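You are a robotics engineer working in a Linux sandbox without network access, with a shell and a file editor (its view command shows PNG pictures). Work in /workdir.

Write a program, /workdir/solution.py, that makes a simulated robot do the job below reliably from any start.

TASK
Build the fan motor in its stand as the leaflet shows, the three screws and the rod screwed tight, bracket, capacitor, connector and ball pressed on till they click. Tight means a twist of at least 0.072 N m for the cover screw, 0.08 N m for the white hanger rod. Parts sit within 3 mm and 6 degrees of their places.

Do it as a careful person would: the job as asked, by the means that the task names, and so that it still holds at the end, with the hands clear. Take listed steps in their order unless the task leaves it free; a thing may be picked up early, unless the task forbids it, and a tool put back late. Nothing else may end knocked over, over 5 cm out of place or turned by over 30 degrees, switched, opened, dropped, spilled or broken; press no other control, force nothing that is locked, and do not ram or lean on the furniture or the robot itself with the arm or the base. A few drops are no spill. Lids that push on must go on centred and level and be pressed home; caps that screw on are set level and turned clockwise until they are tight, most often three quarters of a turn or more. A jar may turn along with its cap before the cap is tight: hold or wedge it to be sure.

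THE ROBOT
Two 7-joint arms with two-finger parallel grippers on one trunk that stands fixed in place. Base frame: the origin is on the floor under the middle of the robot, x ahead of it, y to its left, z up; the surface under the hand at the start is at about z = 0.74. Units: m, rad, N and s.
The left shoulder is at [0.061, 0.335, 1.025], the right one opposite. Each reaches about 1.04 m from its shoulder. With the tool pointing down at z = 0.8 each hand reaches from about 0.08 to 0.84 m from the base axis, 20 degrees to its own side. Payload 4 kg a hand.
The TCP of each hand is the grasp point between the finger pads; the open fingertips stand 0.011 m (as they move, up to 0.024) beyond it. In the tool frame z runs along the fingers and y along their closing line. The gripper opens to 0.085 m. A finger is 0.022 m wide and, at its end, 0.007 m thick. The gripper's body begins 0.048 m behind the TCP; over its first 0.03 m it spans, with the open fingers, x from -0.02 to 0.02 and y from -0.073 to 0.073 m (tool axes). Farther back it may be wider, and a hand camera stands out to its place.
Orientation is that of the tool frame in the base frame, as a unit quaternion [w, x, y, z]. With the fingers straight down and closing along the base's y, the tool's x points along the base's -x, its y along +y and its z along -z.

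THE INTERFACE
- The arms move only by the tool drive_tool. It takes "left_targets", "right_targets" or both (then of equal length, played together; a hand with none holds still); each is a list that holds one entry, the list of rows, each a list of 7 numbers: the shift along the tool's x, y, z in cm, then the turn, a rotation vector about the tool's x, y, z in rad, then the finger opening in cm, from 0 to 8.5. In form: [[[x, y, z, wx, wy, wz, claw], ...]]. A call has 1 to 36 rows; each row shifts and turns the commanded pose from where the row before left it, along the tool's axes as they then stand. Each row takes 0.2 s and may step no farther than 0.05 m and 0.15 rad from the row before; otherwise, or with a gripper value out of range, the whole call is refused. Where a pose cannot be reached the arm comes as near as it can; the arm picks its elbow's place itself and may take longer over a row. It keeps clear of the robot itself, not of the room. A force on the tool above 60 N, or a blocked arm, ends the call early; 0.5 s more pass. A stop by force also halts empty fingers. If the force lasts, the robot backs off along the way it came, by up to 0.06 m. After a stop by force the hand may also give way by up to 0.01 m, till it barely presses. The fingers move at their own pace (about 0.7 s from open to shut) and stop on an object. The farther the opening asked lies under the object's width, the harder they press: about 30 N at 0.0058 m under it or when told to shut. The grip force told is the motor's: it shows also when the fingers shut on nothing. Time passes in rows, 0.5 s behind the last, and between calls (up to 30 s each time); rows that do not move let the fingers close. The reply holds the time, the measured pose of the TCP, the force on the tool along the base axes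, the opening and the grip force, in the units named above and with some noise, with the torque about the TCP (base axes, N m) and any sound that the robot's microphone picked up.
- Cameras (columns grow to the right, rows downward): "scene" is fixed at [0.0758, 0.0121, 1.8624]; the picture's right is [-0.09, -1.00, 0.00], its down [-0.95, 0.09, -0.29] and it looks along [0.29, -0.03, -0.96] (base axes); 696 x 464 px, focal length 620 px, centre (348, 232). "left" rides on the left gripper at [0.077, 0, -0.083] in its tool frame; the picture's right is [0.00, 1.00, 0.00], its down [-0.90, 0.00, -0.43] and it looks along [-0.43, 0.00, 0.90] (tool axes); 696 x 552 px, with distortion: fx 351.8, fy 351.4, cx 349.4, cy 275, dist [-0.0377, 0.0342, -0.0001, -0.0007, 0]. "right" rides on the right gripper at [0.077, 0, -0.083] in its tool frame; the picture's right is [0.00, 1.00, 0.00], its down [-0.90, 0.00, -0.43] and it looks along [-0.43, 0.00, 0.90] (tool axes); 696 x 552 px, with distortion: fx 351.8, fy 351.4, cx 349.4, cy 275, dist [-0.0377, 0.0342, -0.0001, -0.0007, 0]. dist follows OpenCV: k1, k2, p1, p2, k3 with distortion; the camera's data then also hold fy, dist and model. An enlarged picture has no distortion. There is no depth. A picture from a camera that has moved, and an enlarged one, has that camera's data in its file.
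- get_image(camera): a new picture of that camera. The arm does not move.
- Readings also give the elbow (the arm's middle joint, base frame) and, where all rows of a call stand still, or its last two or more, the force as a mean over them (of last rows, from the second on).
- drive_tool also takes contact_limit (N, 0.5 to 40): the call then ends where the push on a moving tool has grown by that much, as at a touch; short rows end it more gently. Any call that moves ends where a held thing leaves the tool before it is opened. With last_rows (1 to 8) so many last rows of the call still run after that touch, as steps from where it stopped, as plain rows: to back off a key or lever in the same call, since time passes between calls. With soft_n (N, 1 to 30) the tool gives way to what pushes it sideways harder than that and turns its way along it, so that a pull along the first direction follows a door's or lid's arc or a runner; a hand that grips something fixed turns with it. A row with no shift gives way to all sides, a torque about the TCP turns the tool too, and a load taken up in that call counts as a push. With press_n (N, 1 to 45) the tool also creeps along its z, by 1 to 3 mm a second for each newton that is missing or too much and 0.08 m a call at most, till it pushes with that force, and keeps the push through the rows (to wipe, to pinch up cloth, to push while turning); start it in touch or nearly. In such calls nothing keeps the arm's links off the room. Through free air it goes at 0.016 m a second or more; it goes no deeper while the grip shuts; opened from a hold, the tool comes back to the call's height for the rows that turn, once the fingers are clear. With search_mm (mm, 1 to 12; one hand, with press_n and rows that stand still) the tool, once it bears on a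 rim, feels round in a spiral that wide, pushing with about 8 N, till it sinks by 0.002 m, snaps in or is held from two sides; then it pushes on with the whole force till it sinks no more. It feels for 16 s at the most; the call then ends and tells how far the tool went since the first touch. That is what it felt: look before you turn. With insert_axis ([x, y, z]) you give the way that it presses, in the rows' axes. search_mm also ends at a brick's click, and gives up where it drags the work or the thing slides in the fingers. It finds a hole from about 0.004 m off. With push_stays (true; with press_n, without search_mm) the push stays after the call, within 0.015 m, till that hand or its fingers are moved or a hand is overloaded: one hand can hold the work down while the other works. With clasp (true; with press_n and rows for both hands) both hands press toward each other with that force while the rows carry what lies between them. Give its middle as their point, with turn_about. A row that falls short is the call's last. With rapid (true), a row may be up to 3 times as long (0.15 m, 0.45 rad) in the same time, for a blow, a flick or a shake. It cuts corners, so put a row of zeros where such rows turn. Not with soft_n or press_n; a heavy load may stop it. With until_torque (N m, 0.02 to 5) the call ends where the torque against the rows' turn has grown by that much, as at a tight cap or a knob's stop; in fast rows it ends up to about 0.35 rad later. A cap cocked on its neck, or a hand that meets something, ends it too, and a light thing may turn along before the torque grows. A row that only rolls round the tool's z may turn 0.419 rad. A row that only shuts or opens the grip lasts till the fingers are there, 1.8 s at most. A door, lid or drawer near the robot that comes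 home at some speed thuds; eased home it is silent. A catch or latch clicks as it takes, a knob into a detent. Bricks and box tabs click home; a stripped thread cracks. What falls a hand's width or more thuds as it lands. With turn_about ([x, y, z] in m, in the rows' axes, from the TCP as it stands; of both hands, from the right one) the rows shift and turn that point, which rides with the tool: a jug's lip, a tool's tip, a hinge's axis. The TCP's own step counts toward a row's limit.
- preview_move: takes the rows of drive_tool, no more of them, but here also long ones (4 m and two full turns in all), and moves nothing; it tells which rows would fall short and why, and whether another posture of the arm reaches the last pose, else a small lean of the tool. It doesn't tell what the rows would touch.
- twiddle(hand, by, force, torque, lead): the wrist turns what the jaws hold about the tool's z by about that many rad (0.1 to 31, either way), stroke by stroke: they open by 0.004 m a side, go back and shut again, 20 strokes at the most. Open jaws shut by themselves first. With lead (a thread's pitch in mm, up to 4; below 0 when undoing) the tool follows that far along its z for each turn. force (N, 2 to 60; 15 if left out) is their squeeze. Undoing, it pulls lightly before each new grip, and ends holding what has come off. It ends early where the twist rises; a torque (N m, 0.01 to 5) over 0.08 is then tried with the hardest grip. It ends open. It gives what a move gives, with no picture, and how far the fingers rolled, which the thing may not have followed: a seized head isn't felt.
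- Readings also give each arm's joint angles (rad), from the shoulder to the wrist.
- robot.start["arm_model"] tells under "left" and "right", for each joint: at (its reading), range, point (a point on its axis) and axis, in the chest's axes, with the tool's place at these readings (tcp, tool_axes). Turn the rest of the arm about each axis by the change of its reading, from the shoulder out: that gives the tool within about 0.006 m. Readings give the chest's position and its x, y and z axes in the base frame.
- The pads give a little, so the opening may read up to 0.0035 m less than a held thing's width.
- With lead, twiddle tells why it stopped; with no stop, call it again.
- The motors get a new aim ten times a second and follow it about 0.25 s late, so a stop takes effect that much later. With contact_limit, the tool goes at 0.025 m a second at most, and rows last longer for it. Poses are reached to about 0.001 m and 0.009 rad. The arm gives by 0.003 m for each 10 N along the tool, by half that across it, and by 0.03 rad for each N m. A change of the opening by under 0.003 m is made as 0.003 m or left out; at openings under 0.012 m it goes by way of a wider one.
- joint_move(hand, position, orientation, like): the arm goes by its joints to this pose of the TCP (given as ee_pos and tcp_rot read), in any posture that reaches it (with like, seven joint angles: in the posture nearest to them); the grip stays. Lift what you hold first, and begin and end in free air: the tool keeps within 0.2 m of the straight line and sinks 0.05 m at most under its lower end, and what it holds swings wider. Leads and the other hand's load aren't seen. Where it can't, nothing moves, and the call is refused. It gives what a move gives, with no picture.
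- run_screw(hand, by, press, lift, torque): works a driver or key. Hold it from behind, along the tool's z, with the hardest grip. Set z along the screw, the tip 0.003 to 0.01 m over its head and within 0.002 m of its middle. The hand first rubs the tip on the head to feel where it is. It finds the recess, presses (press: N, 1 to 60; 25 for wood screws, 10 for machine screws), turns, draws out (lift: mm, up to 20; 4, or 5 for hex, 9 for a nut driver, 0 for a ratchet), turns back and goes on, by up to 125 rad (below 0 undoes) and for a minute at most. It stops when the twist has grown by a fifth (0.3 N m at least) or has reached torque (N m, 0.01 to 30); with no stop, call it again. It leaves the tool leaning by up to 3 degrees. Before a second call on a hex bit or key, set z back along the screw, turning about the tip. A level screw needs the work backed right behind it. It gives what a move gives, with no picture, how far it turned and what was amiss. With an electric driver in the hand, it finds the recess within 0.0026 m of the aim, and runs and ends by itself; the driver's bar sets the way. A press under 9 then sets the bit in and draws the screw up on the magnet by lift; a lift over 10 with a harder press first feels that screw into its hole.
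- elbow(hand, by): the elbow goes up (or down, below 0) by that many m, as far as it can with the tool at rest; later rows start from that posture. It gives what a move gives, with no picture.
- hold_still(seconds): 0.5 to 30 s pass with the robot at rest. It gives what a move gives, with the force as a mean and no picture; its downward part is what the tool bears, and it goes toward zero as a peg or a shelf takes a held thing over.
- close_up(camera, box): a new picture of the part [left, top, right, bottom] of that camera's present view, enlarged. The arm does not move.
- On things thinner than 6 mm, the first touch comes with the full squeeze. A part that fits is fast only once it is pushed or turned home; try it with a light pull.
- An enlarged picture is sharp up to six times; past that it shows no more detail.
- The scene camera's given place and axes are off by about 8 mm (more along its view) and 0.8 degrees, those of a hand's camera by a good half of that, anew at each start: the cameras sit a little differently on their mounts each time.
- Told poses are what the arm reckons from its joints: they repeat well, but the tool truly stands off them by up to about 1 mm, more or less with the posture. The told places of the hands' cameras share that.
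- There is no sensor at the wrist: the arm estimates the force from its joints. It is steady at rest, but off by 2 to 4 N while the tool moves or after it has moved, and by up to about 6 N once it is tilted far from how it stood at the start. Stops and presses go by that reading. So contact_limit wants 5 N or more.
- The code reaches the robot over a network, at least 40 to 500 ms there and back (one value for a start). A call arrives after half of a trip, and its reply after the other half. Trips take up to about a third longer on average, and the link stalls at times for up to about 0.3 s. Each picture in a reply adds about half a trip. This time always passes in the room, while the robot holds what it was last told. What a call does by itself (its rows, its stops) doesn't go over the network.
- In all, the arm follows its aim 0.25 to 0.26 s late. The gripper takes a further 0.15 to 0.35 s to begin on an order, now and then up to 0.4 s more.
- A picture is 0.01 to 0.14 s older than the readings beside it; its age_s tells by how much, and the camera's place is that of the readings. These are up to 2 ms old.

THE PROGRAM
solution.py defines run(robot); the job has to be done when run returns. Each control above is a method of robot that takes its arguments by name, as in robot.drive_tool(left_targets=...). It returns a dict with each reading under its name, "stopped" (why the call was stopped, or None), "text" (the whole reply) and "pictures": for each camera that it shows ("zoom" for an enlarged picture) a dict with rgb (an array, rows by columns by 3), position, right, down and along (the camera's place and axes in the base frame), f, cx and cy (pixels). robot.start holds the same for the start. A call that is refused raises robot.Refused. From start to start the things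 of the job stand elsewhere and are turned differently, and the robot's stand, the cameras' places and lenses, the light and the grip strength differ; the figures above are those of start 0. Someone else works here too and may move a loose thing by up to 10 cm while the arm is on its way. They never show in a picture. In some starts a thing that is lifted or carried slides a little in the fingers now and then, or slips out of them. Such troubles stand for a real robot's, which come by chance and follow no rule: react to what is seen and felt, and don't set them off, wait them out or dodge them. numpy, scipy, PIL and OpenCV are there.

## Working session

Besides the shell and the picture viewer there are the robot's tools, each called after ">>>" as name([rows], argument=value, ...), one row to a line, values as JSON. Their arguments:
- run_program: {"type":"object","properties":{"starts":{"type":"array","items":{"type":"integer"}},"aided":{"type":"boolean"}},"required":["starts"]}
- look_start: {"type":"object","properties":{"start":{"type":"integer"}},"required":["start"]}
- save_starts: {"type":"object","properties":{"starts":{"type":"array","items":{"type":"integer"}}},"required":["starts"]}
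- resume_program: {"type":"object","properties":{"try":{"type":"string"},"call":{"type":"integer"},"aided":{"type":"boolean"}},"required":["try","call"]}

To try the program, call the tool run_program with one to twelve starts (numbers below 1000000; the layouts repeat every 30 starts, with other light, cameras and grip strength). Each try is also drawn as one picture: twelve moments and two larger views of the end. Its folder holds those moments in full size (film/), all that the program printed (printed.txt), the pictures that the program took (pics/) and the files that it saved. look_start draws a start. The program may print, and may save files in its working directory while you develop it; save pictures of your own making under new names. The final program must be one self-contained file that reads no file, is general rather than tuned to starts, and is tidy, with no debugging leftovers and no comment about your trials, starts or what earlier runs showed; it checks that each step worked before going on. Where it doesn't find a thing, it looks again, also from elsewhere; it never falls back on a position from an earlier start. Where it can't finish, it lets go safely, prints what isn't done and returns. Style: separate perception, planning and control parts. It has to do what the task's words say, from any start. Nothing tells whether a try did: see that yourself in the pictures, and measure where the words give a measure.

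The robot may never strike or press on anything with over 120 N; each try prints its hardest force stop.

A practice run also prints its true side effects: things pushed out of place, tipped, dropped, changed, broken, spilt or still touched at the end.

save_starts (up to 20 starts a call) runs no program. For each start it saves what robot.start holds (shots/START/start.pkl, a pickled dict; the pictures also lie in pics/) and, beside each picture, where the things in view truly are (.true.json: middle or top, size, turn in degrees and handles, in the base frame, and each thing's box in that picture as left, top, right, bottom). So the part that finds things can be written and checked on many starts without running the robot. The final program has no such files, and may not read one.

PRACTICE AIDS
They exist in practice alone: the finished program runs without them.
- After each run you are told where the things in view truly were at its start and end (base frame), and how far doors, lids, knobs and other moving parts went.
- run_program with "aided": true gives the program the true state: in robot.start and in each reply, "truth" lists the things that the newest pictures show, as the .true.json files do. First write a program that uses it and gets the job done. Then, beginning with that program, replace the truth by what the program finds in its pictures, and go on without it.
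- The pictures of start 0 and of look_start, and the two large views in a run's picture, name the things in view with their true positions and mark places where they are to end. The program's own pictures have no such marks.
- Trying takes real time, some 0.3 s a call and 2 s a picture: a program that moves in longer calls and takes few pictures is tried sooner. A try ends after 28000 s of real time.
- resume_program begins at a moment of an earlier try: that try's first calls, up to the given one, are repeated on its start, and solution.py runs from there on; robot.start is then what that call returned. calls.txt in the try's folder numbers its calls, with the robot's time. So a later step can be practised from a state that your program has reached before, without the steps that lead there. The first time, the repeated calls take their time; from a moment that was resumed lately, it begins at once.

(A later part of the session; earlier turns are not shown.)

```bash
cd /workdir; sed -n '/def useful_grasp/,/def aligned/p' src/g_job.py; sed -n 255,420p src/e_planning.py
```

```text
    def useful_grasp(self, hands, thing, ground, step):
        """A grasp with which to put the thing in, to pass it to the other hand or to right it; with that purpose."""
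        def working(grasp):
            cost, tool = self.setting(grasp.hand, step, grasp.tool.inv() @ thing.pose, grasp.width, step.entry)
            return cost if tool else None

        def passing(grasp):
            grips = taking_grips(thing.shape, thing.pose.inv() @ grasp.tool, grasp.width)
            return next((cost for cost, _, _ in grips), None)

        if thing.stance == UPRIGHT:
            purpose, sequel = 'work', working
        elif thing.stance in (FALLEN, ON_END) and thing.shape is not SCREW:
            purpose, sequel = 'right', functools.partial(cost_of_righting, thing=thing)
        elif thing.shape is SCREW and overhangs(thing, ground):
            return None
        else:
            purpose, sequel = 'pass', passing
            _, grip, width = min(tool_poses(WORKING_HOLDS[thing.shape], Pose()), key=lambda option: option[0])
            hands = [hand for hand in hands if self.setting(self.other(hand), step, grip.inv(), width, step.entry)[1]]
        holds = USEFUL_HOLDS[thing.stance][thing.shape]
        grasp = plan_grasp(hands, thing, holds, self.scene, ground, sequel, self.whim)
        return grasp and (grasp, purpose)

    def choose_grasp(self, hands, thing, ground, step, awkward):
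        """A useful grasp; or, if there is none or the thing has proved to lie awkwardly, one with which to shift it."""
        choice = not awkward and self.useful_grasp(hands, thing, ground, step)
        if choice:
            return choice
        holds = SHIFTING_HOLDS.get((thing.shape, thing.stance), []) + USEFUL_HOLDS[thing.stance][thing.shape]
        sequel = functools.partial(cost_of_shifting, thing=thing)
        return plan_grasp(hands, thing, holds, self.scene, ground, sequel, self.whim), 'shift'

    def drag(self, hand, thing, ground):
        """Draws a thing out from between its neighbours, under the fingertips."""
        tool, way = plan_drag(hand, thing, self.scene, ground, self.whim)
        hand.set_claw(0)
        self.travel(hand, tool.shifted(Z * 0.035))
        self.sink(hand, tool.shifted(-Z * OVERTRAVEL))
        hand.push(5, np.linspace(0 * Z, way, 13))
        hand.move(hand.aim.shifted(Z * 0.035))
        self.scene.loose.remove(thing)
        self.scene.loose.append(Thing(thing.shape, thing.pose.shifted(way / 2)))

    def pick(self, grasp, thing):
        hand, tool, width, opening = grasp
        over = above(tool, thing)
        hand.set_claw(opening)
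        self.travel(hand, over, 2)
        view = hand.picture(thing.middle, max(0.05, 1.2 * thing.shape.size))
        view.explain(self.scene.near(thing.middle, 0.1, but=thing))
        seen = fit(thing.shape, thing.pose, [view], 1.5 * MM, LEVEL)
        if view.edge_score(thing.shape, seen)[0] < 0.15 or length(seen.p - thing.pose.p) > 3 * MM:
            raise Failure(f'the {thing.shape.name} has moved')
        to_the_floor = tool.p[2] - finger_length(width) - thing.skin[:, 2].min() < 1.2 * MM
        beyond = 3 * MM * to_the_floor
        if self.sink(hand, tool.shifted(-Z * beyond)) > beyond + 2.5 * MM:
            hand.move(over)
            raise Failure(f'the fingers met something at the {thing.shape.name}')
        hand.set_claw(0)
        if thing.shape is SCREW and thing.stance == FALLEN:     # it swings round between the pads
            width = min(width, max(hand.opening, 4 * MM) + MM)
        if not hand.holds(width):
            hand.set_claw(opening)
            hand.move(over)
            raise Failure(f'the fingers missed the {thing.shape.name}')
        slip = (hand.pose.inv() @ tool.p) * [1, 0, not to_the_floor]
        hand.load = Load(thing.shape, (tool.inv() @ thing.pose).shifted(slip), width, thing.footing.inv() @ thing.pose)
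        self.scene.loose.remove(thing)
        hand.move(over, 15 * MM)
        self.check_load(hand)

    def check_load(self, hand):
        if hand.load and not hand.holds(hand.load.width):
            raise Failure(f'the {hand.load.shape.name} has slipped from the fingers')

    def regard(self, hand):
        """Finds how the held part sits in the fingers, with the other hand's camera looking on from the side.
        Gives the view of the holding hand."""
        part, watcher, views = hand.carried, self.other(hand), []
        radius = max(0.045, 1.15 * part.shape.size)
        watcher.spread()
        with contextlib.suppress(Failure):
            beside = plan_side_look(watcher.arm, watcher.outline, self.obstacles(watcher), part, hand.body, hand.arm)
            self.travel(watcher, beside, 2)
            views.append(watcher.picture(part.middle, radius, [hand.body]))
        self.park(watcher)
        views.insert(0, hand.picture(part.pose.p, radius))
        self.check_load(hand)
        hand.load = hand.load._replace(pose=hand.pose.inv() @ held_pose(hand.carried, hand.pose, views))
        return views[0]

    def pass_over(self, giver, step):
        """Hands a part that is held by its foot to the other hand, which takes it by its top."""
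        def fits(grip, width):
            return self.setting(taker, step, grip.inv(), width, step.entry)[1]

        taker, shape = self.other(giver), step.shape
        meeting = plan_meeting(giver, taker, self.scene, fits, self.whim)
        if not meeting:
            raise Failure(f'the hands cannot meet to pass the {shape.name}')
        showing, grip, width = meeting
        self.travel(giver, showing, 2)
        taker.spread()
        views = []
        for pose in backed_off(giver.carried.pose @ grip):
            (taker.move if views else functools.partial(self.travel, taker))(pose, rest=2)
            views.append(taker.picture(giver.carried.middle, 0.055, [giver.body]))
        seen = spot(shape, giver.carried.pose, views, 4.5 * MM, swings(giver.pose.R[:, 1]))
        self.check_load(giver)
        if seen.quality < LEAST_QUALITY:
            raise Failure(f'the {taker.name} camera does not make out the {shape.name}')
        taking = seen.pose @ grip
        taker.set_claw(width + 9 * MM)
        taker.move(taking @ Pose(-Z * 0.015))
        taker.feel(taking)
        slip = (taker.pose.inv() @ taking.p) * [1, 0, 1]
        taker.set_claw(0)
        if not taker.holds(width) or slip[2] > 2.5 * MM:
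            taker.set_claw(width + 9 * MM)
            taker.back_off(0.05)
            raise Failure(f'the {taker.name} hand missed the {shape.name}')
        giver.set_claw(giver.load.width + 8 * MM)
        giver.load, taker.load = None, Load(shape, grip.inv().shifted(slip), width, Pose())
        giver.back_off(0.05)
        self.park(giver)
        return taker

    def lay_down(self, hand, step, righted=False):
        """Puts the held part down, upright or as it lay, where it can be taken up again in a better way."""
        self.park(self.other(hand))
        resting = Pose() if righted else hand.load.resting
        boards = Level(self.scene.bench + BOARD_HEIGHT)
        tool = plan_laying(hand, resting, self.scene, lambda thing: self.useful_grasp(self.hands, thing, boards, step))
        self.travel(hand, tool.shifted(Z * 0.03))
        self.sink(hand, tool.shifted(-Z * 12 * MM))
        self.scene.loose.append(hand.carried)
        self.let_go(hand)

    def let_go(self, hand):
        thing, width = hand.carried, hand.load.width
        hand.load = None
        hand.set_claw(width + 8 * MM)
        hand.move(above(hand.aim, thing), 15 * MM)

    # ---- Putting things in ----

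    def setting(self, hand, step, carried, width, slack, now=None):
        return plan_setting(hand.arm, carried, width + 8 * MM, seat_of(step, self.scene), self.scene.things,
                            rise_of(step), slack * MM, 1 if step.shape is UPPER_COVER else step.shape.turns, now)

    def aligned(self, hand, step, now):

    return min(wish + np.arange(-7, 8) * 20 * DEG, key=cost)


def plan_side_look(arm, outline, things, part, holder, holding_arm):
    """A viewpoint that shows much of a part in the holder's fingers, and across the sight of the holder's camera.
    The arm that looks keeps to its own side of the one that holds."""
    own_sight = unit(holder.pose @ CAMERA_ON_TOOL.p - part.middle)
    own_side = arm.side * unit(np.cross(Z, holding_arm.wrist(holder.pose)))

    def drawback(eye):
        edges = part.pose @ part.shape.outline(part.pose.inv() @ eye)[:, :3]
        return 4 * holder.hides(edges, eye).mean() + 2 * max(unit(eye - part.middle) @ own_sight, 0) ** 2

    def allowed(tool):
        hand, wrist = (tool @ [0 * Z, -Z * WRIST_TO_TCP] - holding_arm.shoulder) @ own_side
        return hand > 0 and wrist > 0.17

    return viewpoint(arm, arm.side * 110 * DEG, outline, things, part.middle, 0.23 + part.shape.size, 58 * DEG,
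                     drawback, allowed)


# A way to take a thing that rests in one of its lies. Figures are in mm, in the frame of its footing: the
# width between the pads, the heights that the fingertips may have, the point between them and its shifts
# along the pads. The bearings of the camera's side and the greatest lean are in degrees.
Hold = namedtuple('Hold', 'width tips centre shifts bearings leans cost',
                  defaults=[(0, 0), (0,), range(0, 360, 15), 30, 0])
Grasp = namedtuple('Grasp', 'hand tool width opening')

ACROSS_X, ACROSS_Y = (90, 270), (0, 180)

# Holds with which an upright part can be put into the motor.
WORKING_HOLDS = {
    BEARING: [Hold(35, (2.5, 4.5, 7))],
    RING: [Hold(11, (1.5,), 56.5 * heading((k + 90) * DEG)[:2], bearings=(k, k + 180), leans=0)
           for k in range(0, 360, 20)],
    STATOR: [Hold(14.8, (62, 72), leans=50)],
    SPACER: [Hold(21.5, (1.8, 3.5, 5.5), leans=40)],
    UPPER_COVER: [Hold(45, (25.5, 28))],
    SCREW: [Hold(8.8, (12.5,), leans=0)],
    COLLAR: [Hold(21.5, (5, 8, 11), shifts=(0, -6, 6))],
    BRACKET: [Hold(21.6, (4.5, 7), bearings=[k + j for k in ACROSS_X for j in (0, -15, 15, -30, 30)])],
    CAPACITOR: [Hold(34, (10, 14), bearings=ACROSS_X, shifts=(0, -5, 5))],
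    CONNECTOR: [Hold(28, (8.5, 11), bearings=ACROSS_X, shifts=(0, -5, 5))],
    ROD: [Hold(21.8, (72,))],
    BELL: [Hold(32, (58, 61))],
    BALL: [Hold(46.8, (8, 12))],
}

# Holds for a part that has fallen over. A screw is taken by its foot, to be passed to the other hand. The other
# parts are taken near their tops with the fingers aslant, to be stood upright.
FALLEN_HOLDS = {
    SCREW: [Hold(5, (0.7,), (-13, 0), bearings=ACROSS_Y, leans=0)],
    SPACER: [Hold(21.5, (8, 9.5), (5.7, 0), bearings=ACROSS_Y, leans=55)],
    COLLAR: [Hold(21.5, (8, 9.5), (x, 0), bearings=ACROSS_Y, leans=55) for x in (4, 7)],
    CAPACITOR: [Hold(34, (8, 10), (0, -6), bearings=ACROSS_X, leans=55)],
    CONNECTOR: [Hold(28, (8, 10), (0, -4.5), bearings=ACROSS_X, leans=55)],
    ROD: [Hold(21.8, (8, 10), (10, 0), bearings=ACROSS_Y, leans=55)],
}

ON_END_HOLDS = {
    CAPACITOR: [Hold(16, (16, 20), (6, 0), bearings=ACROSS_Y, leans=55)],
    CONNECTOR: [Hold(16, (12, 16), (4.5, 0), bearings=ACROSS_Y, leans=55)],
}

# Holds for a part that lies upside down, to be passed to the other hand.
OVERTURNED_HOLDS = {
    BRACKET: [Hold(39.4, (8,), (0, y), bearings=ACROSS_X, leans=40) for y in (-28, 28)],
    CAPACITOR: [Hold(16, (16,), bearings=ACROSS_Y)],
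    CONNECTOR: [Hold(16, (10,), bearings=ACROSS_Y)],
    BALL: [Hold(46.8, (2, 4.5), leans=20)],
}

USEFUL_HOLDS = {UPRIGHT: WORKING_HOLDS, FALLEN: FALLEN_HOLDS, ON_END: ON_END_HOLDS, OVERTURNED: OVERTURNED_HOLDS}

# Holds that only serve to lay a part down where there is more room.
SHIFTING_HOLDS = {
    (RING, UPRIGHT): [hold._replace(tips=(8.5,)) for hold in WORKING_HOLDS[RING]],
    (SCREW, UPRIGHT): [Hold(8.8, (12.5,), leans=20)],
    (SCREW, FALLEN): [Hold(8.8, (0.7, 2.5, 4.5), (x, 0), bearings=ACROSS_Y, leans=20) for x in (0, 8, 15)]
    + [Hold(20 * np.sin(k * DEG) + 5.6 * abs(np.cos(k * DEG)), (0.7,), shifts=(0, -4, 4, -8, 8, -12, 12),
            bearings=(k, k + 180), leans=0, cost=1.5) for k in range(15, 180, 15)],
    (BRACKET, UPRIGHT): [Hold(39.4, (1.5,), (0, y), bearings=ACROSS_X) for y in (0, -25, 25)],
    (BRACKET, OVERTURNED): [Hold(39.4, (8,), bearings=ACROSS_X, shifts=(0, -12, 12))],
    (CAPACITOR, UPRIGHT): [Hold(16, (12, 18), bearings=ACROSS_Y, shifts=(0, -10, 10))],
    (CAPACITOR, FALLEN): [Hold(34, (3, 8, 11), bearings=ACROSS_X, shifts=(0, -10, 10, -16, 16)),
                          Hold(26, (3, 8, 11), bearings=ACROSS_Y, shifts=(0, -10, 10, -18, 18))],
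    (CONNECTOR, UPRIGHT): [Hold(16, (8, 12), bearings=ACROSS_Y, shifts=(0, -10, 10))],
    (CONNECTOR, FALLEN): [Hold(18, (3, 8, 11), bearings=ACROSS_Y, shifts=(0, -10, 10))],
    (CONNECTOR, OVERTURNED): [Hold(28, (8, 12), bearings=ACROSS_X, shifts=(0, -6, 6))],
}


def tool_poses(holds, footing):
    """All tool poses that the holds allow, with their costs and widths."""
    for hold in holds:
        width, leans = hold.width * MM, range(-hold.leans, hold.leans + 1, 10)
        variants = itertools.product(enumerate(hold.tips), hold.shifts, hold.bearings, leans)
        for (rank, tips), shift, bearing, lean in variants:
            contact = np.r_[hold.centre, tips + 4] * MM + heading(bearing * DEG) * shift * MM
            tool = pointing_down(contact + Z * (finger_length(width) - 4 * MM), bearing * DEG)
            tool = footing @ leaning(tool, bearing * DEG, lean * DEG, contact)
            cost = hold.cost + 0.3 * rank + 0.08 * abs(shift) + 0.05 * abs(lean)
            yield cost + 1.2 * angle_between(tool.axis, -Z), tool, width


def plan_grasp(hands, thing, holds, scene, ground, sequel, whim):
    """The best grasp of a thing. The sequel gives the cost of going on from a grasp, or None; the whim
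    gives a cost by chance, so that a grasp that has failed is not tried over and over."""
    others = scene.near(thing.middle, 0.2, but=thing)
    hands = [hand for hand in hands if hand.oversees(thing.middle)]

    def judge(grasp):
        hand, tool, width, opening = grasp
        if not hand.arm.spans(tool):
            return None
        wide, shut = gripper(tool, opening).skin, gripper(tool, width + 2 * MM).skin
        sunk = wide + tool.axis * (finger_length(width) - finger_length(opening))
        if ground.distance(sunk).min() < 0.4 * MM or room(shut, [thing], MM) < -0.4 * MM:
            return None
        gap = room(np.vstack([wide, shut]), others, 6 * MM)
        if gap > 0.8 * MM:
            gap = room(np.vstack([wide + Z * lift * MM for lift in (0, 5, 12, 24, 45)]), [thing, *others], gap)
        if gap < 0.8 * MM or not hand.arm.reaches(tool, above(tool, thing)):
            return None
        further = sequel(grasp)
        return None if further is None else (further + crowding(gap, 5 * MM), grasp)

    options = []
    for (cost, tool, width), hand in itertools.product(tool_poses(holds, thing.footing), hands):
        cost += hand.arm.strain(tool) + hand.reluctance(thing.middle) + whim(hand, tool)
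        options += [(cost + 0.4 * narrow, Grasp(hand, tool, width, width + play * MM))
                    for narrow, play in enumerate((14, 8, 4.5))]
    return cheapest(options, judge)[1]


def plan_drag(hand, thing, scene, ground, whim):
    """For a thing that leaves no room for the fingers: the tool pose with the shut fingertips on its top, and the
    way along which they draw it into the open."""
    others = scene.near(thing.middle, 0.2, but=thing)
    height = thing.skin[:, 2].max()
    top = np.r_[thing.skin[thing.skin[:, 2] > height - 1.5 * MM, :2].mean(0), height + finger_length(0)]

    def cost_of(way):
        swept = [thing.skin + way * share for share in (0.1, 0.3, 0.6, 1)]
        uneven = abs(ground.distance(swept[-1]).min() - ground.distance(thing.skin).min())
        uneven += np.ptp(ground.distance(thing.middle + [0 * Z, way]))
        return 150 * uneven - 100 * sum(min(gap, 3 * gap) for gap in (room(points, others) for points in swept))

    def judge(option):
        tool, way = option
        outline = gripper(tool, 0).skin
        gap = room(np.vstack([outline + way * share for share in (0, 0.5, 1)]), others, 6 * MM)
        if gap < MM or ground.distance(outline + way).min() < 3 * MM:
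            return None
        if not hand.arm.reaches(tool, tool.shifted(way + Z * 0.04)):
            return None
        return crowding(gap, 6 * MM), option

    ways = [(cost_of(way) + 2 * whim(hand, upright(Z, bearing_of(way))), way)
            for way in 0.035 * unit(ring_points(1, 0, 0.4))]
    tools = [pointing_down(top, hand.arm.azimuth(top) + roll) @ Pose([x * MM, y * MM, 0])
             for roll in np.arange(-90, 91, 15) * DEG for x in (0, -8, 8) for y in (0, -5, 5)]
    tools = [(hand.arm.strain(tool) + 100 * length(tool.p - top), tool) for tool in tools
             if room(gripper(tool, 0).skin, others, 2 * MM) > MM]
    plan = cheapest([(cost + further, (tool, way)) for cost, way in ways for further, tool in tools], judge)[1]
```

```bash
cd /workdir; sed -n '/^class Shape/,$p' src/b_solids.py; sed -n 1,25p src/c_parts.py; sed -n '/^def evidence/,/^def turned_over/p' src/d_perception.py
```

```text
class Shape:
    """What a thing is like. Paints are (colour, whether it shows, where), from above and from below; limbs are
    the round walls (radius, height, radius, height) whose outline depends on where they are seen from."""

    def __init__(self, name, solids, edges=(), limbs=(), paints=(), underside=(), turns=0, lies=(Pose(),), leans=0,
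                 cues=(1, 0.5)):
        self.name, self.solids, self.limbs, self.paints, self.underside = name, solids, limbs, paints, underside
        self.edges = np.vstack([np.zeros((0, 6)), *edges])
        self.turns = turns      # how often it looks the same in a full turn; 0 for a round thing
        self.lies = lies        # how it may rest on a level top at height 0
        self.leans = leans * DEG    # how it typically leans when it has not come to rest flat
        self.cues = cues        # how much its edges and its paints count in telling it
        self.skin = np.vstack([solid.skin for solid in solids])
        self.middle = np.array([0, 0, (self.skin[:, 2].min() + self.skin[:, 2].max()) / 2])
        self.size = length(self.skin - self.middle).max()

    def distance(self, points):
        return np.min([solid.distance(points) for solid in self.solids], axis=0)

    def hides(self, points, eye):
        """Which of the points this shape hides from the eye."""
        directions, ends = unit(eye - points), length(eye - points) - 40 * MM
        if not np.any(length(np.cross(self.middle - points, directions)) < self.size):
            return np.zeros(len(points), bool)
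        return np.any([solid.crossed(points, directions, ends) for solid in self.solids], axis=0)

    def coat(self, pose):
        """The paints by which it is known in a pose. A thing that has fallen over shows its first colour along
        its axis, or beside the print on a flat face, and none of that round its outline."""
        if len(self.lies) == 1 or pose.tilt < 1:
            return self.paints
        if self.underside and pose.tilt > np.pi - 1:
            return self.underside
        side, top = unit(np.cross(pose.R[2], Z)), 2 * self.middle[2]
        heights = np.linspace(0.1, 0.9, 6) * top
        halves = np.outer([np.abs(self.skin[np.abs(self.skin[:, 2] - z) < 3 * MM] @ side).max() for z in heights], side)
        axis, colour, spread = np.outer(heights, Z), self.paints[0][0], 0.86 if self.turns else 0.4
        return [(colour, True, np.vstack([axis - spread * halves, axis + spread * halves])),
                (colour, False, np.vstack([axis + k * (halves + 3 * MM * side) for k in (-1, 1)])),
                (colour, False, np.array([-4 * MM * Z, (top + 4 * MM) * Z]))]

    def detail(self, point, radius):
        """The same shape with only the edges near a point."""
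        shape = copy.copy(self)
        shape.edges, shape.limbs = self.edges[length(self.edges[:, :3] - point) < radius], ()
        return shape

    def outline(self, eye):
        """The edges that can be seen from the eye."""
        edges = [self.edges]
        for r0, z0, r1, z1 in self.limbs:
            facing = (r0 * MM + (r1 - r0) / (z1 - z0) * (eye[2] - z0 * MM)) / max(np.hypot(*eye[:2]), MM)
            if abs(facing) < 0.8:
                for angle in bearing_of(eye) + np.arccos(facing) * np.array([-1, 1]):
                    edges.append(segment(heading(angle) * r0 + Z * z0, heading(angle) * r1 + Z * z1))
        edges = np.vstack(edges)
        end_on = np.abs(np.sum(unit(eye - edges[:, :3]) * edges[:, 3:], axis=1)) > 0.96
        return edges[~end_on & ~self.hides(edges[:, :3], eye)]


UPRIGHT, FALLEN, OVERTURNED, ON_END = 'upright', 'fallen', 'overturned', 'on end'


class Thing:
    """A shape at a place."""

    def __init__(self, shape, pose, quality=1.0):
        self.shape, self.pose, self.quality = shape, pose, quality
        self.middle = pose @ shape.middle

    def skin(self):
        return self.pose @ self.shape.skin

    def distance(self, points):
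        return self.shape.distance(self.pose.inv() @ points)

    def hides(self, points, eye):
        inverse = self.pose.inv()
        return self.shape.hides(inverse @ points, inverse @ eye)

    def lie(self):
        """The way to rest that it is nearest to."""
        if self.shape.turns:
            return max(self.shape.lies, key=lambda lie: lie.R[2] @ self.pose.R[2])
        return min(self.shape.lies, key=lambda lie: abs(lie.tilt - self.pose.tilt))

    @property
    def stance(self):
        if self.shape.turns and abs(self.lie.R[2, 0]) > 0.9:
            return ON_END
        return (UPRIGHT, FALLEN, OVERTURNED)[round(self.lie.tilt / (np.pi / 2))]

    @property
    def footing(self):
        """The frame in which it rests in that way: on the floor, if it does not lean."""
        up = self.pose.R[2]
        spin = 0 if self.shape.turns or self.stance != FALLEN else bearing_of(up) - bearing_of(self.lie.R[2])
        return self.pose @ upright((0, 0, 0), spin) @ self.lie.inv()


EAR_ANGLES = np.array([0, 120, 240]) * DEG
EAR_RADIUS, EAR_WIDTH = 78 * MM, 16 * MM
BENCH_TOP = 0.74            # roughly; the stand is felt for the true heights
PLATE_HEIGHT, BOARD_HEIGHT, RIM_HEIGHT = 12 * MM, 8 * MM, 41 * MM


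def ears(bottom, top):
    return [Block((66, 86.4), (-8, 8), (bottom, top), at=upright((0, 0, 0), angle)) for angle in EAR_ANGLES]


def ear_edges(hole, height):
    sides = [segment((68, y, height), (82, y, height)) for y in (-8, 8)]
    return thrice(np.vstack([circle(hole, height, x=78)] + sides))


def lying(axis, angle, height, middle):
    """A way to rest: turned over about an axis, with its middle (mm up its own z) at that height."""
    R = turn(axis * angle * DEG)
    return Pose((height * Z - R @ Z * middle) * MM, R)


def pocket(near, far, half):
    walls = [((-half - 2, half + 2), (y, y + 2 * np.sign(y - other))) for y, other in ((near, far), (far, near))]
def evidence(shape, pose, views):
    return np.mean([view.edge_score(shape, pose)[0] for view in views])


def quality(shape, pose, views):
    """How well the views bear a thing out by its edges and its paints, from 0 to 1."""
    def merit(view):
        shown = len(view.outline(shape, pose)[0]) / max(len(shape.outline(pose.inv() @ view.camera.p)), 1)
        edges, paints = np.r_[view.edge_score(shape, pose), view.paint_score(shape, pose)] ** shape.cues
        return shown ** 0.5 * edges * (0.1 + 0.9 * paints)

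    return np.mean([merit(view) for view in views])


def grid(low, high, step):
    x, y = np.meshgrid(*(np.arange(low[k], high[k] + step / 2, step) for k in (0, 1)), indexing='ij')
    return np.c_[x.ravel(), y.ravel(), np.zeros(x.size)]


def cube(reach):
    return np.array(list(itertools.product(np.linspace(-reach, reach, 13), repeat=3)))


def sightings(view, shape, floor, most, near, lies=None):
    """The likeliest places of a shape that rests at the floor's height, near a point (with how far from it):
    first by colour, then by edges."""
    corners = view.ground(view.size * np.array([[0, 0], [0, 1], [1, 0], [1, 1]]), floor)
    coarse, fine = np.clip(shape.size / 5, 2 * MM, 6 * MM), max(0.7 * MM, shape.size / 50)
    low, high = np.maximum(corners.min(0), near[0] - near[1]), np.minimum(corners.max(0), near[0] + near[1])
    places = grid(low, np.maximum(low, high), coarse) + Z * floor
    pixels, across = view.project(places), int(2.5 * shape.size / view.pixel_size(places.mean(0)))
    nearby = cv2.blur(view.colour(shape.paints[0][0]), (across, across))
    places = places[view.inside(pixels) & (sample(nearby, pixels) > 0.015)]
    nudges = grid(-coarse * np.ones(2), coarse * np.ones(2), fine)
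    found = []
    for lie in (lies or shape.lies) if len(places) else ():
        period = 2 * np.pi if Thing(shape, lie).stance == FALLEN else 2 * np.pi / shape.turns if shape.turns else 0
        count = int(period * shape.size / (2 * coarse)) + 1
        yaws = np.arange(count) * period / count
        scores = np.array([view.paint_score(shape, upright((0, 0, 0), yaw) @ lie, places) for yaw in yaws])
        for _ in range(most):
            best = scores.max(0).argmax()
            place, fitness = places[best], scores[:, best].copy()
            if fitness.max() < 0.25:
                break
            scores[:, length(places - place) < max(0.8 * shape.size, 3 * coarse)] = 0
            steps = int(coarse / fine) + 1 if period else 1
            trials = []
            for yaw in yaws[fitness >= 0.7 * fitness.max()]:
                for offset in ((np.arange(steps) + 0.5) / steps - 0.5) * period / count:
                    pose = upright(place, yaw + offset) @ lie
                    score = view.edge_score(shape, pose, nudges, fine / 2) + 0.3 * view.paint_score(shape, pose, nudges)
                    trials.append((score.max(), pose.shifted(nudges[score.argmax()])))
            found.append(max(trials, key=lambda trial: trial[0])[1])
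    return found


def fitted(shape, start, views, reach, leeway=LOOSE, axes=np.eye(3)):
    pose = fit(shape, start, views, reach, leeway, axes)
    return Thing(shape, pose, quality(shape, pose, views))


def settle(shape, pose, views, bench):
    """Fits a loose thing: level on a board or on the bare bench, or leaning if that explains the views better."""
    pivot, footing = pose @ shape.coat(pose)[0][2].mean(0), Thing(shape, pose).footing
    sight = (pivot - views[0].camera.p) / (pivot - views[0].camera.p)[2]
    flatten = swing(footing.axis, Z)
    level, footing = pose.turned(flatten, pivot), footing.turned(flatten, pivot)
    around = views[0].project((pose @ shape.middle) * [1, 1, 0] + ring_points(shape.size + 3 * MM, bench, 2 * MM))
    green, uncovered = (sample(image, around).mean() for image in (views[0].colour('green'), views[0].unexplained))
    bare = float(green / max(uncovered, 0.7))
    floors = [bench + BOARD_HEIGHT] * (bare < 0.9) + [bench] * (bare > 0.2)
    best = finest(fitted(shape, level.shifted(sight * (floor - footing.p[2])), views, 2 * MM, LEVEL)
                  for floor in floors)
    if shape.leans and 0.03 < best.quality < (0.8 if bare > 0.1 else 0.45):
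        bearings = np.linspace(0, 2 * np.pi, max(8, int(shape.size / (3 * MM))), endpoint=False)
        starts = [pose] + [level.turned(turn(heading(bearing) * shape.leans), pivot) for bearing in bearings]
        tilted = finest(fitted(shape, start, views, max(2 * MM, shape.size / 20)) for start in starts)
        if tilted.quality > best.quality + 0.07:
            return tilted
    return best


def measure(thing, views, bench, others):
    """A loose thing as close views show it; if they do not bear it out well, the best match near its place.
    Clear edges bear out any thing but a screw, even where the light falsifies its colour."""
    shape, floor, reach = thing.shape, bench + BOARD_HEIGHT, 20 * MM + thing.shape.size
    seen = [settle(shape, thing.pose, views, bench)]
    if seen[0].quality < 0.75:
        seen += [settle(shape, pose, views, bench) for view in views
                 for pose in sightings(view, shape, floor, 1 + (len(shape.lies) > 1), (thing.middle, reach))]
    believable = plausible if plausible(thing, others) else possible
    best = finest(match for match in seen if believable(match, others))
    if best and shape.leans and 0.2 < best.quality < GOOD_QUALITY:
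        askew = fitted(shape, perched(shape, best.pose, views).pose, views, 0.6 * MM)
        best = askew if askew.quality > best.quality + 0.15 else best
    if best and (best.quality > LEAST_QUALITY or (shape is not SCREW and evidence(shape, best.pose, views) > 0.55)):
        return best
    return None


def finest(things):
    return max(things, key=lambda thing: thing.quality, default=None)


def spot(shape, guess, views, reach, turns=()):
    """Finds a thing in mid-air or on other things. It is within reach of the guess, or of the guess after
    one of the turns."""
    shifts, trials = cube(reach), []
    for vector in [0 * Z, *turns]:
        pose = guess.turned(turn(vector), guess @ shape.middle)
        scores = sum(view.edge_score(shape, pose, shifts, reach / 12) for view in views)
        pose = fit(shape, pose.shifted(shifts[scores.argmax()]), views, reach / 5, SPOTTED)
        trials.append(Thing(shape, pose, evidence(shape, pose, views) - 0.06 * bool(trials)))
    return finest(trials)


def swings(axis):
    """The turns that a thing may have made between the pads."""
    return [axis * angle * DEG for angle in (-24, -12, 12, 24)]


def perched(shape, guess, views):
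    """Finds a part that rests on the motor or its stand, maybe askew."""
    tilts = [heading(k * np.pi / 2) * min(0.25, 5 * MM / shape.size) for k in range(4)]
    return spot(shape, guess, views, 9 * MM, tilts)


def reconciled(thing, own, side):
    """The two arms disagree a little on where things are. Gives both views, the one from the side shifted so
    that its line of sight to the thing meets the other's."""
    shifts, across = cube(3 * MM), unit(np.cross(own.camera.p - thing.middle, side.camera.p - thing.middle))
    here, there = (shifts[np.argmax(view.edge_score(thing.shape, thing.pose, shifts, 0.25 * MM) - 15 * length(shifts))]
                   for view in (own, side))
    side = copy.copy(side)
    side.camera = side.camera.shifted(across * np.clip((here - there) @ across, -2 * MM, 2 * MM))
    return [own, side]


def held_pose(thing, tool, views):
    """Where a thing is between the fingers. The first view, the hand's own, tells that best, but not whether the
    thing has slid along the fingers or swung between them. A view from the side does, unless it is very little."""
    shape, pose = thing.shape, thing.pose
    seen = spot(shape, pose, reconciled(thing, *views) if len(views) > 1 else views, 3 * MM)
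    if seen.quality < GOOD_QUALITY:
        seen = max(seen, spot(shape, pose, views, 7 * MM, swings(tool.R[:, 1])),
                   key=lambda trial: trial.quality + 0.04 * (trial is seen))
    if seen.quality < FAIR_QUALITY:
        drops = np.arange(13 * MM, thing.skin[:, 2].max() - tool.p[2] + finger_length(0), 13 * MM)
        seen = max([seen, *(spot(shape, pose.shifted(-Z * drop), views, 7 * MM) for drop in drops)],
                   key=lambda trial: trial.quality + 0.1 * (trial is seen))
    if len(views) > 1 and seen.quality > LEAST_QUALITY:
        swung, slid = seen.pose.R @ pose.R.T, (seen.middle - thing.middle) @ tool.R
        if length(turn_vector(swung)) * shape.size > 0.8 * MM:
            pose = pose.turned(swung, thing.middle)
        pose = pose.shifted(tool.R @ (slid * [1, 1, abs(slid[2]) > 1.2 * MM]))
    return fit(shape, pose, views[:1], 1.2 * MM, HELD, tool.R)


def turned_round(thing, views, sweep):
    """Roughly where a part of the motor is that may have turned about its axis by up to the sweep."""
    shifts, step = grid(-2 * MM * np.ones(2), 2 * MM * np.ones(2), 0.5 * MM), 0.8 * MM / thing.shape.size
    trials = []
    for angle in np.arange(-int(sweep / step), int(sweep / step) + 1) * step:
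        pose = thing.pose @ upright((0, 0, 0), angle)
        scores = np.mean([view.edge_score(thing.shape, pose, shifts, 0.3 * MM) for view in views], 0)
        scores -= 0.2 * abs(angle) + 5 * length(shifts)
        trials.append((scores.max(), pose.shifted(shifts[scores.argmax()])))
    return max(trials, key=lambda trial: trial[0])[1]


def moved_aside(shape, pose, views, reach, step):
    """Where a part of the motor is that may be off sideways by up to the reach."""
    shifts = grid(-reach * np.ones(2), reach * np.ones(2), step)
    scores = sum(view.edge_score(shape, pose, shifts, 0.6 * step) for view in views)
    return fit(shape, pose.shifted(shifts[scores.argmax()]), views, 2 * step, BUILT_IN)


def likeness(screw, before, after):
    """How alike two views from one place show the cross in a screw's head: near 1 if it has not turned."""
    top = screw.p + Z * 20 * MM
    disc = np.vstack([ring_points(radius * MM, 0, 0.15 * MM) for radius in np.arange(0.6, 2.5, 0.2)])
    shifts = grid(-0.8 * MM * np.ones(2), 0.8 * MM * np.ones(2), 0.08 * MM)
    old = sample(before.rgb, before.project(top + disc)).mean(-1)
    new = sample(after.rgb, after.project_shifted(top + disc, shifts)).mean(-1)
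    return np.max(unit(new - new.mean(1, keepdims=True)) @ unit(old - old.mean()))


def looks_seated(thing, views):
    """Whether the views bear a part out where it is to be, and not better higher up or askew."""
    free = fit(thing.shape, thing.pose, views)
    astray = abs(free.p[2] - thing.pose.p[2]) > 1.8 * MM or free.tilt > 5 * DEG
    there, elsewhere = (evidence(thing.shape, pose, views) for pose in (thing.pose, free))
    return there > LEAST_QUALITY and not (astray and elsewhere > there + 0.12)


def recognise(views, shapes, motor, known):
    """The things of these shapes that the views show on the bench, beside the known ones. Large things come
    first, so that no part of one is taken for a small thing."""
    found, bench, area = [], motor.p[2] - RIM_HEIGHT, (motor.p + BENCH_MIDDLE, BENCH_HALF)
    for shape in sorted(set(shapes), key=lambda shape: -shape.size):
        count, others, candidates, chosen = shapes.count(shape), [*known, *found], [], []
        for view in views:
            view.explain(others)
        for lie in shape.lies:
            if len(chosen) == count and chosen[-1].quality > GOOD_QUALITY:
                break
            candidates += [settle(shape, pose, [view], bench) for view in views
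                           for pose in sightings(view, shape, bench + BOARD_HEIGHT, count + 2, area, [lie])
                           if plausible(Thing(shape, pose), others)]
            chosen = []
            for thing in sorted(candidates, key=lambda thing: -thing.quality):
                if len(chosen) < count and thing.quality > LEAST_QUALITY and plausible(thing, others + chosen):
                    chosen.append(thing)
        found += chosen
    return found


def find_on_stand(views, shape, motor, known):
    """A thing that has fallen onto the stand or into the motor, in a list; or an empty list."""
    for view in views:
        view.explain([])
    floors = motor.p[2] + np.array([PLATE_HEIGHT - RIM_HEIGHT, -20 * MM, 0, 25 * MM, 55 * MM])
    guesses = [pose for view in views for floor in floors for pose in sightings(view, shape, floor, 2, (motor.p, 0.1))]
    guesses = sorted(guesses, key=lambda pose: -evidence(shape, pose, views))[:8]
    things = [perched(shape, guess, views) for guess in guesses]
    alike, unlike = ([other for other in known if (other.shape is shape) == same] for same in (True, False))
    best = finest(thing for thing in things if plausible(thing, alike) and rests_on(thing, unlike))
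    return [best] if best and best.quality > FAIR_QUALITY else []


def rests_on(thing, others):
    """Whether a thing touches the others without sinking into them."""
    gaps = np.min([other.distance(thing.skin) for other in others], axis=0)
    return gaps.min() < 3 * MM and (gaps < -1.5 * MM).mean() < 0.1


def possible(thing, others):
    return not any(clash(thing, other) for other in others)


def plausible(thing, others):
    """Whether a thing may well be where it seems to be. Many a speck looks like a standing screw, but
    a screw does not land on its tip."""
    if thing.shape is SCREW and thing.stance == UPRIGHT:
        if not any(other.shape is STRIP and other.distance(thing.pose.p) < 5 * MM for other in others):
            return False
    return possible(thing, others)


def clash(a, b):
    """Whether two things would take up the same room."""
    if a.shape is b.shape:
        return length(a.middle - b.middle) < 0.8 * a.shape.size
    if {a.shape, b.shape} == {SCREW, STRIP} or length(a.middle - b.middle) > a.shape.size + b.shape.size:
        return False
    small, large = sorted((a, b), key=lambda thing: thing.shape.size)
    above = small.middle + Z * np.arange(0, 0.06, 3 * MM)[:, None]
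    return large.distance(above).min() < 0 or (large.distance(small.skin) < -MM).mean() > 0.15


def turned_over(thing, axis, angle):
```

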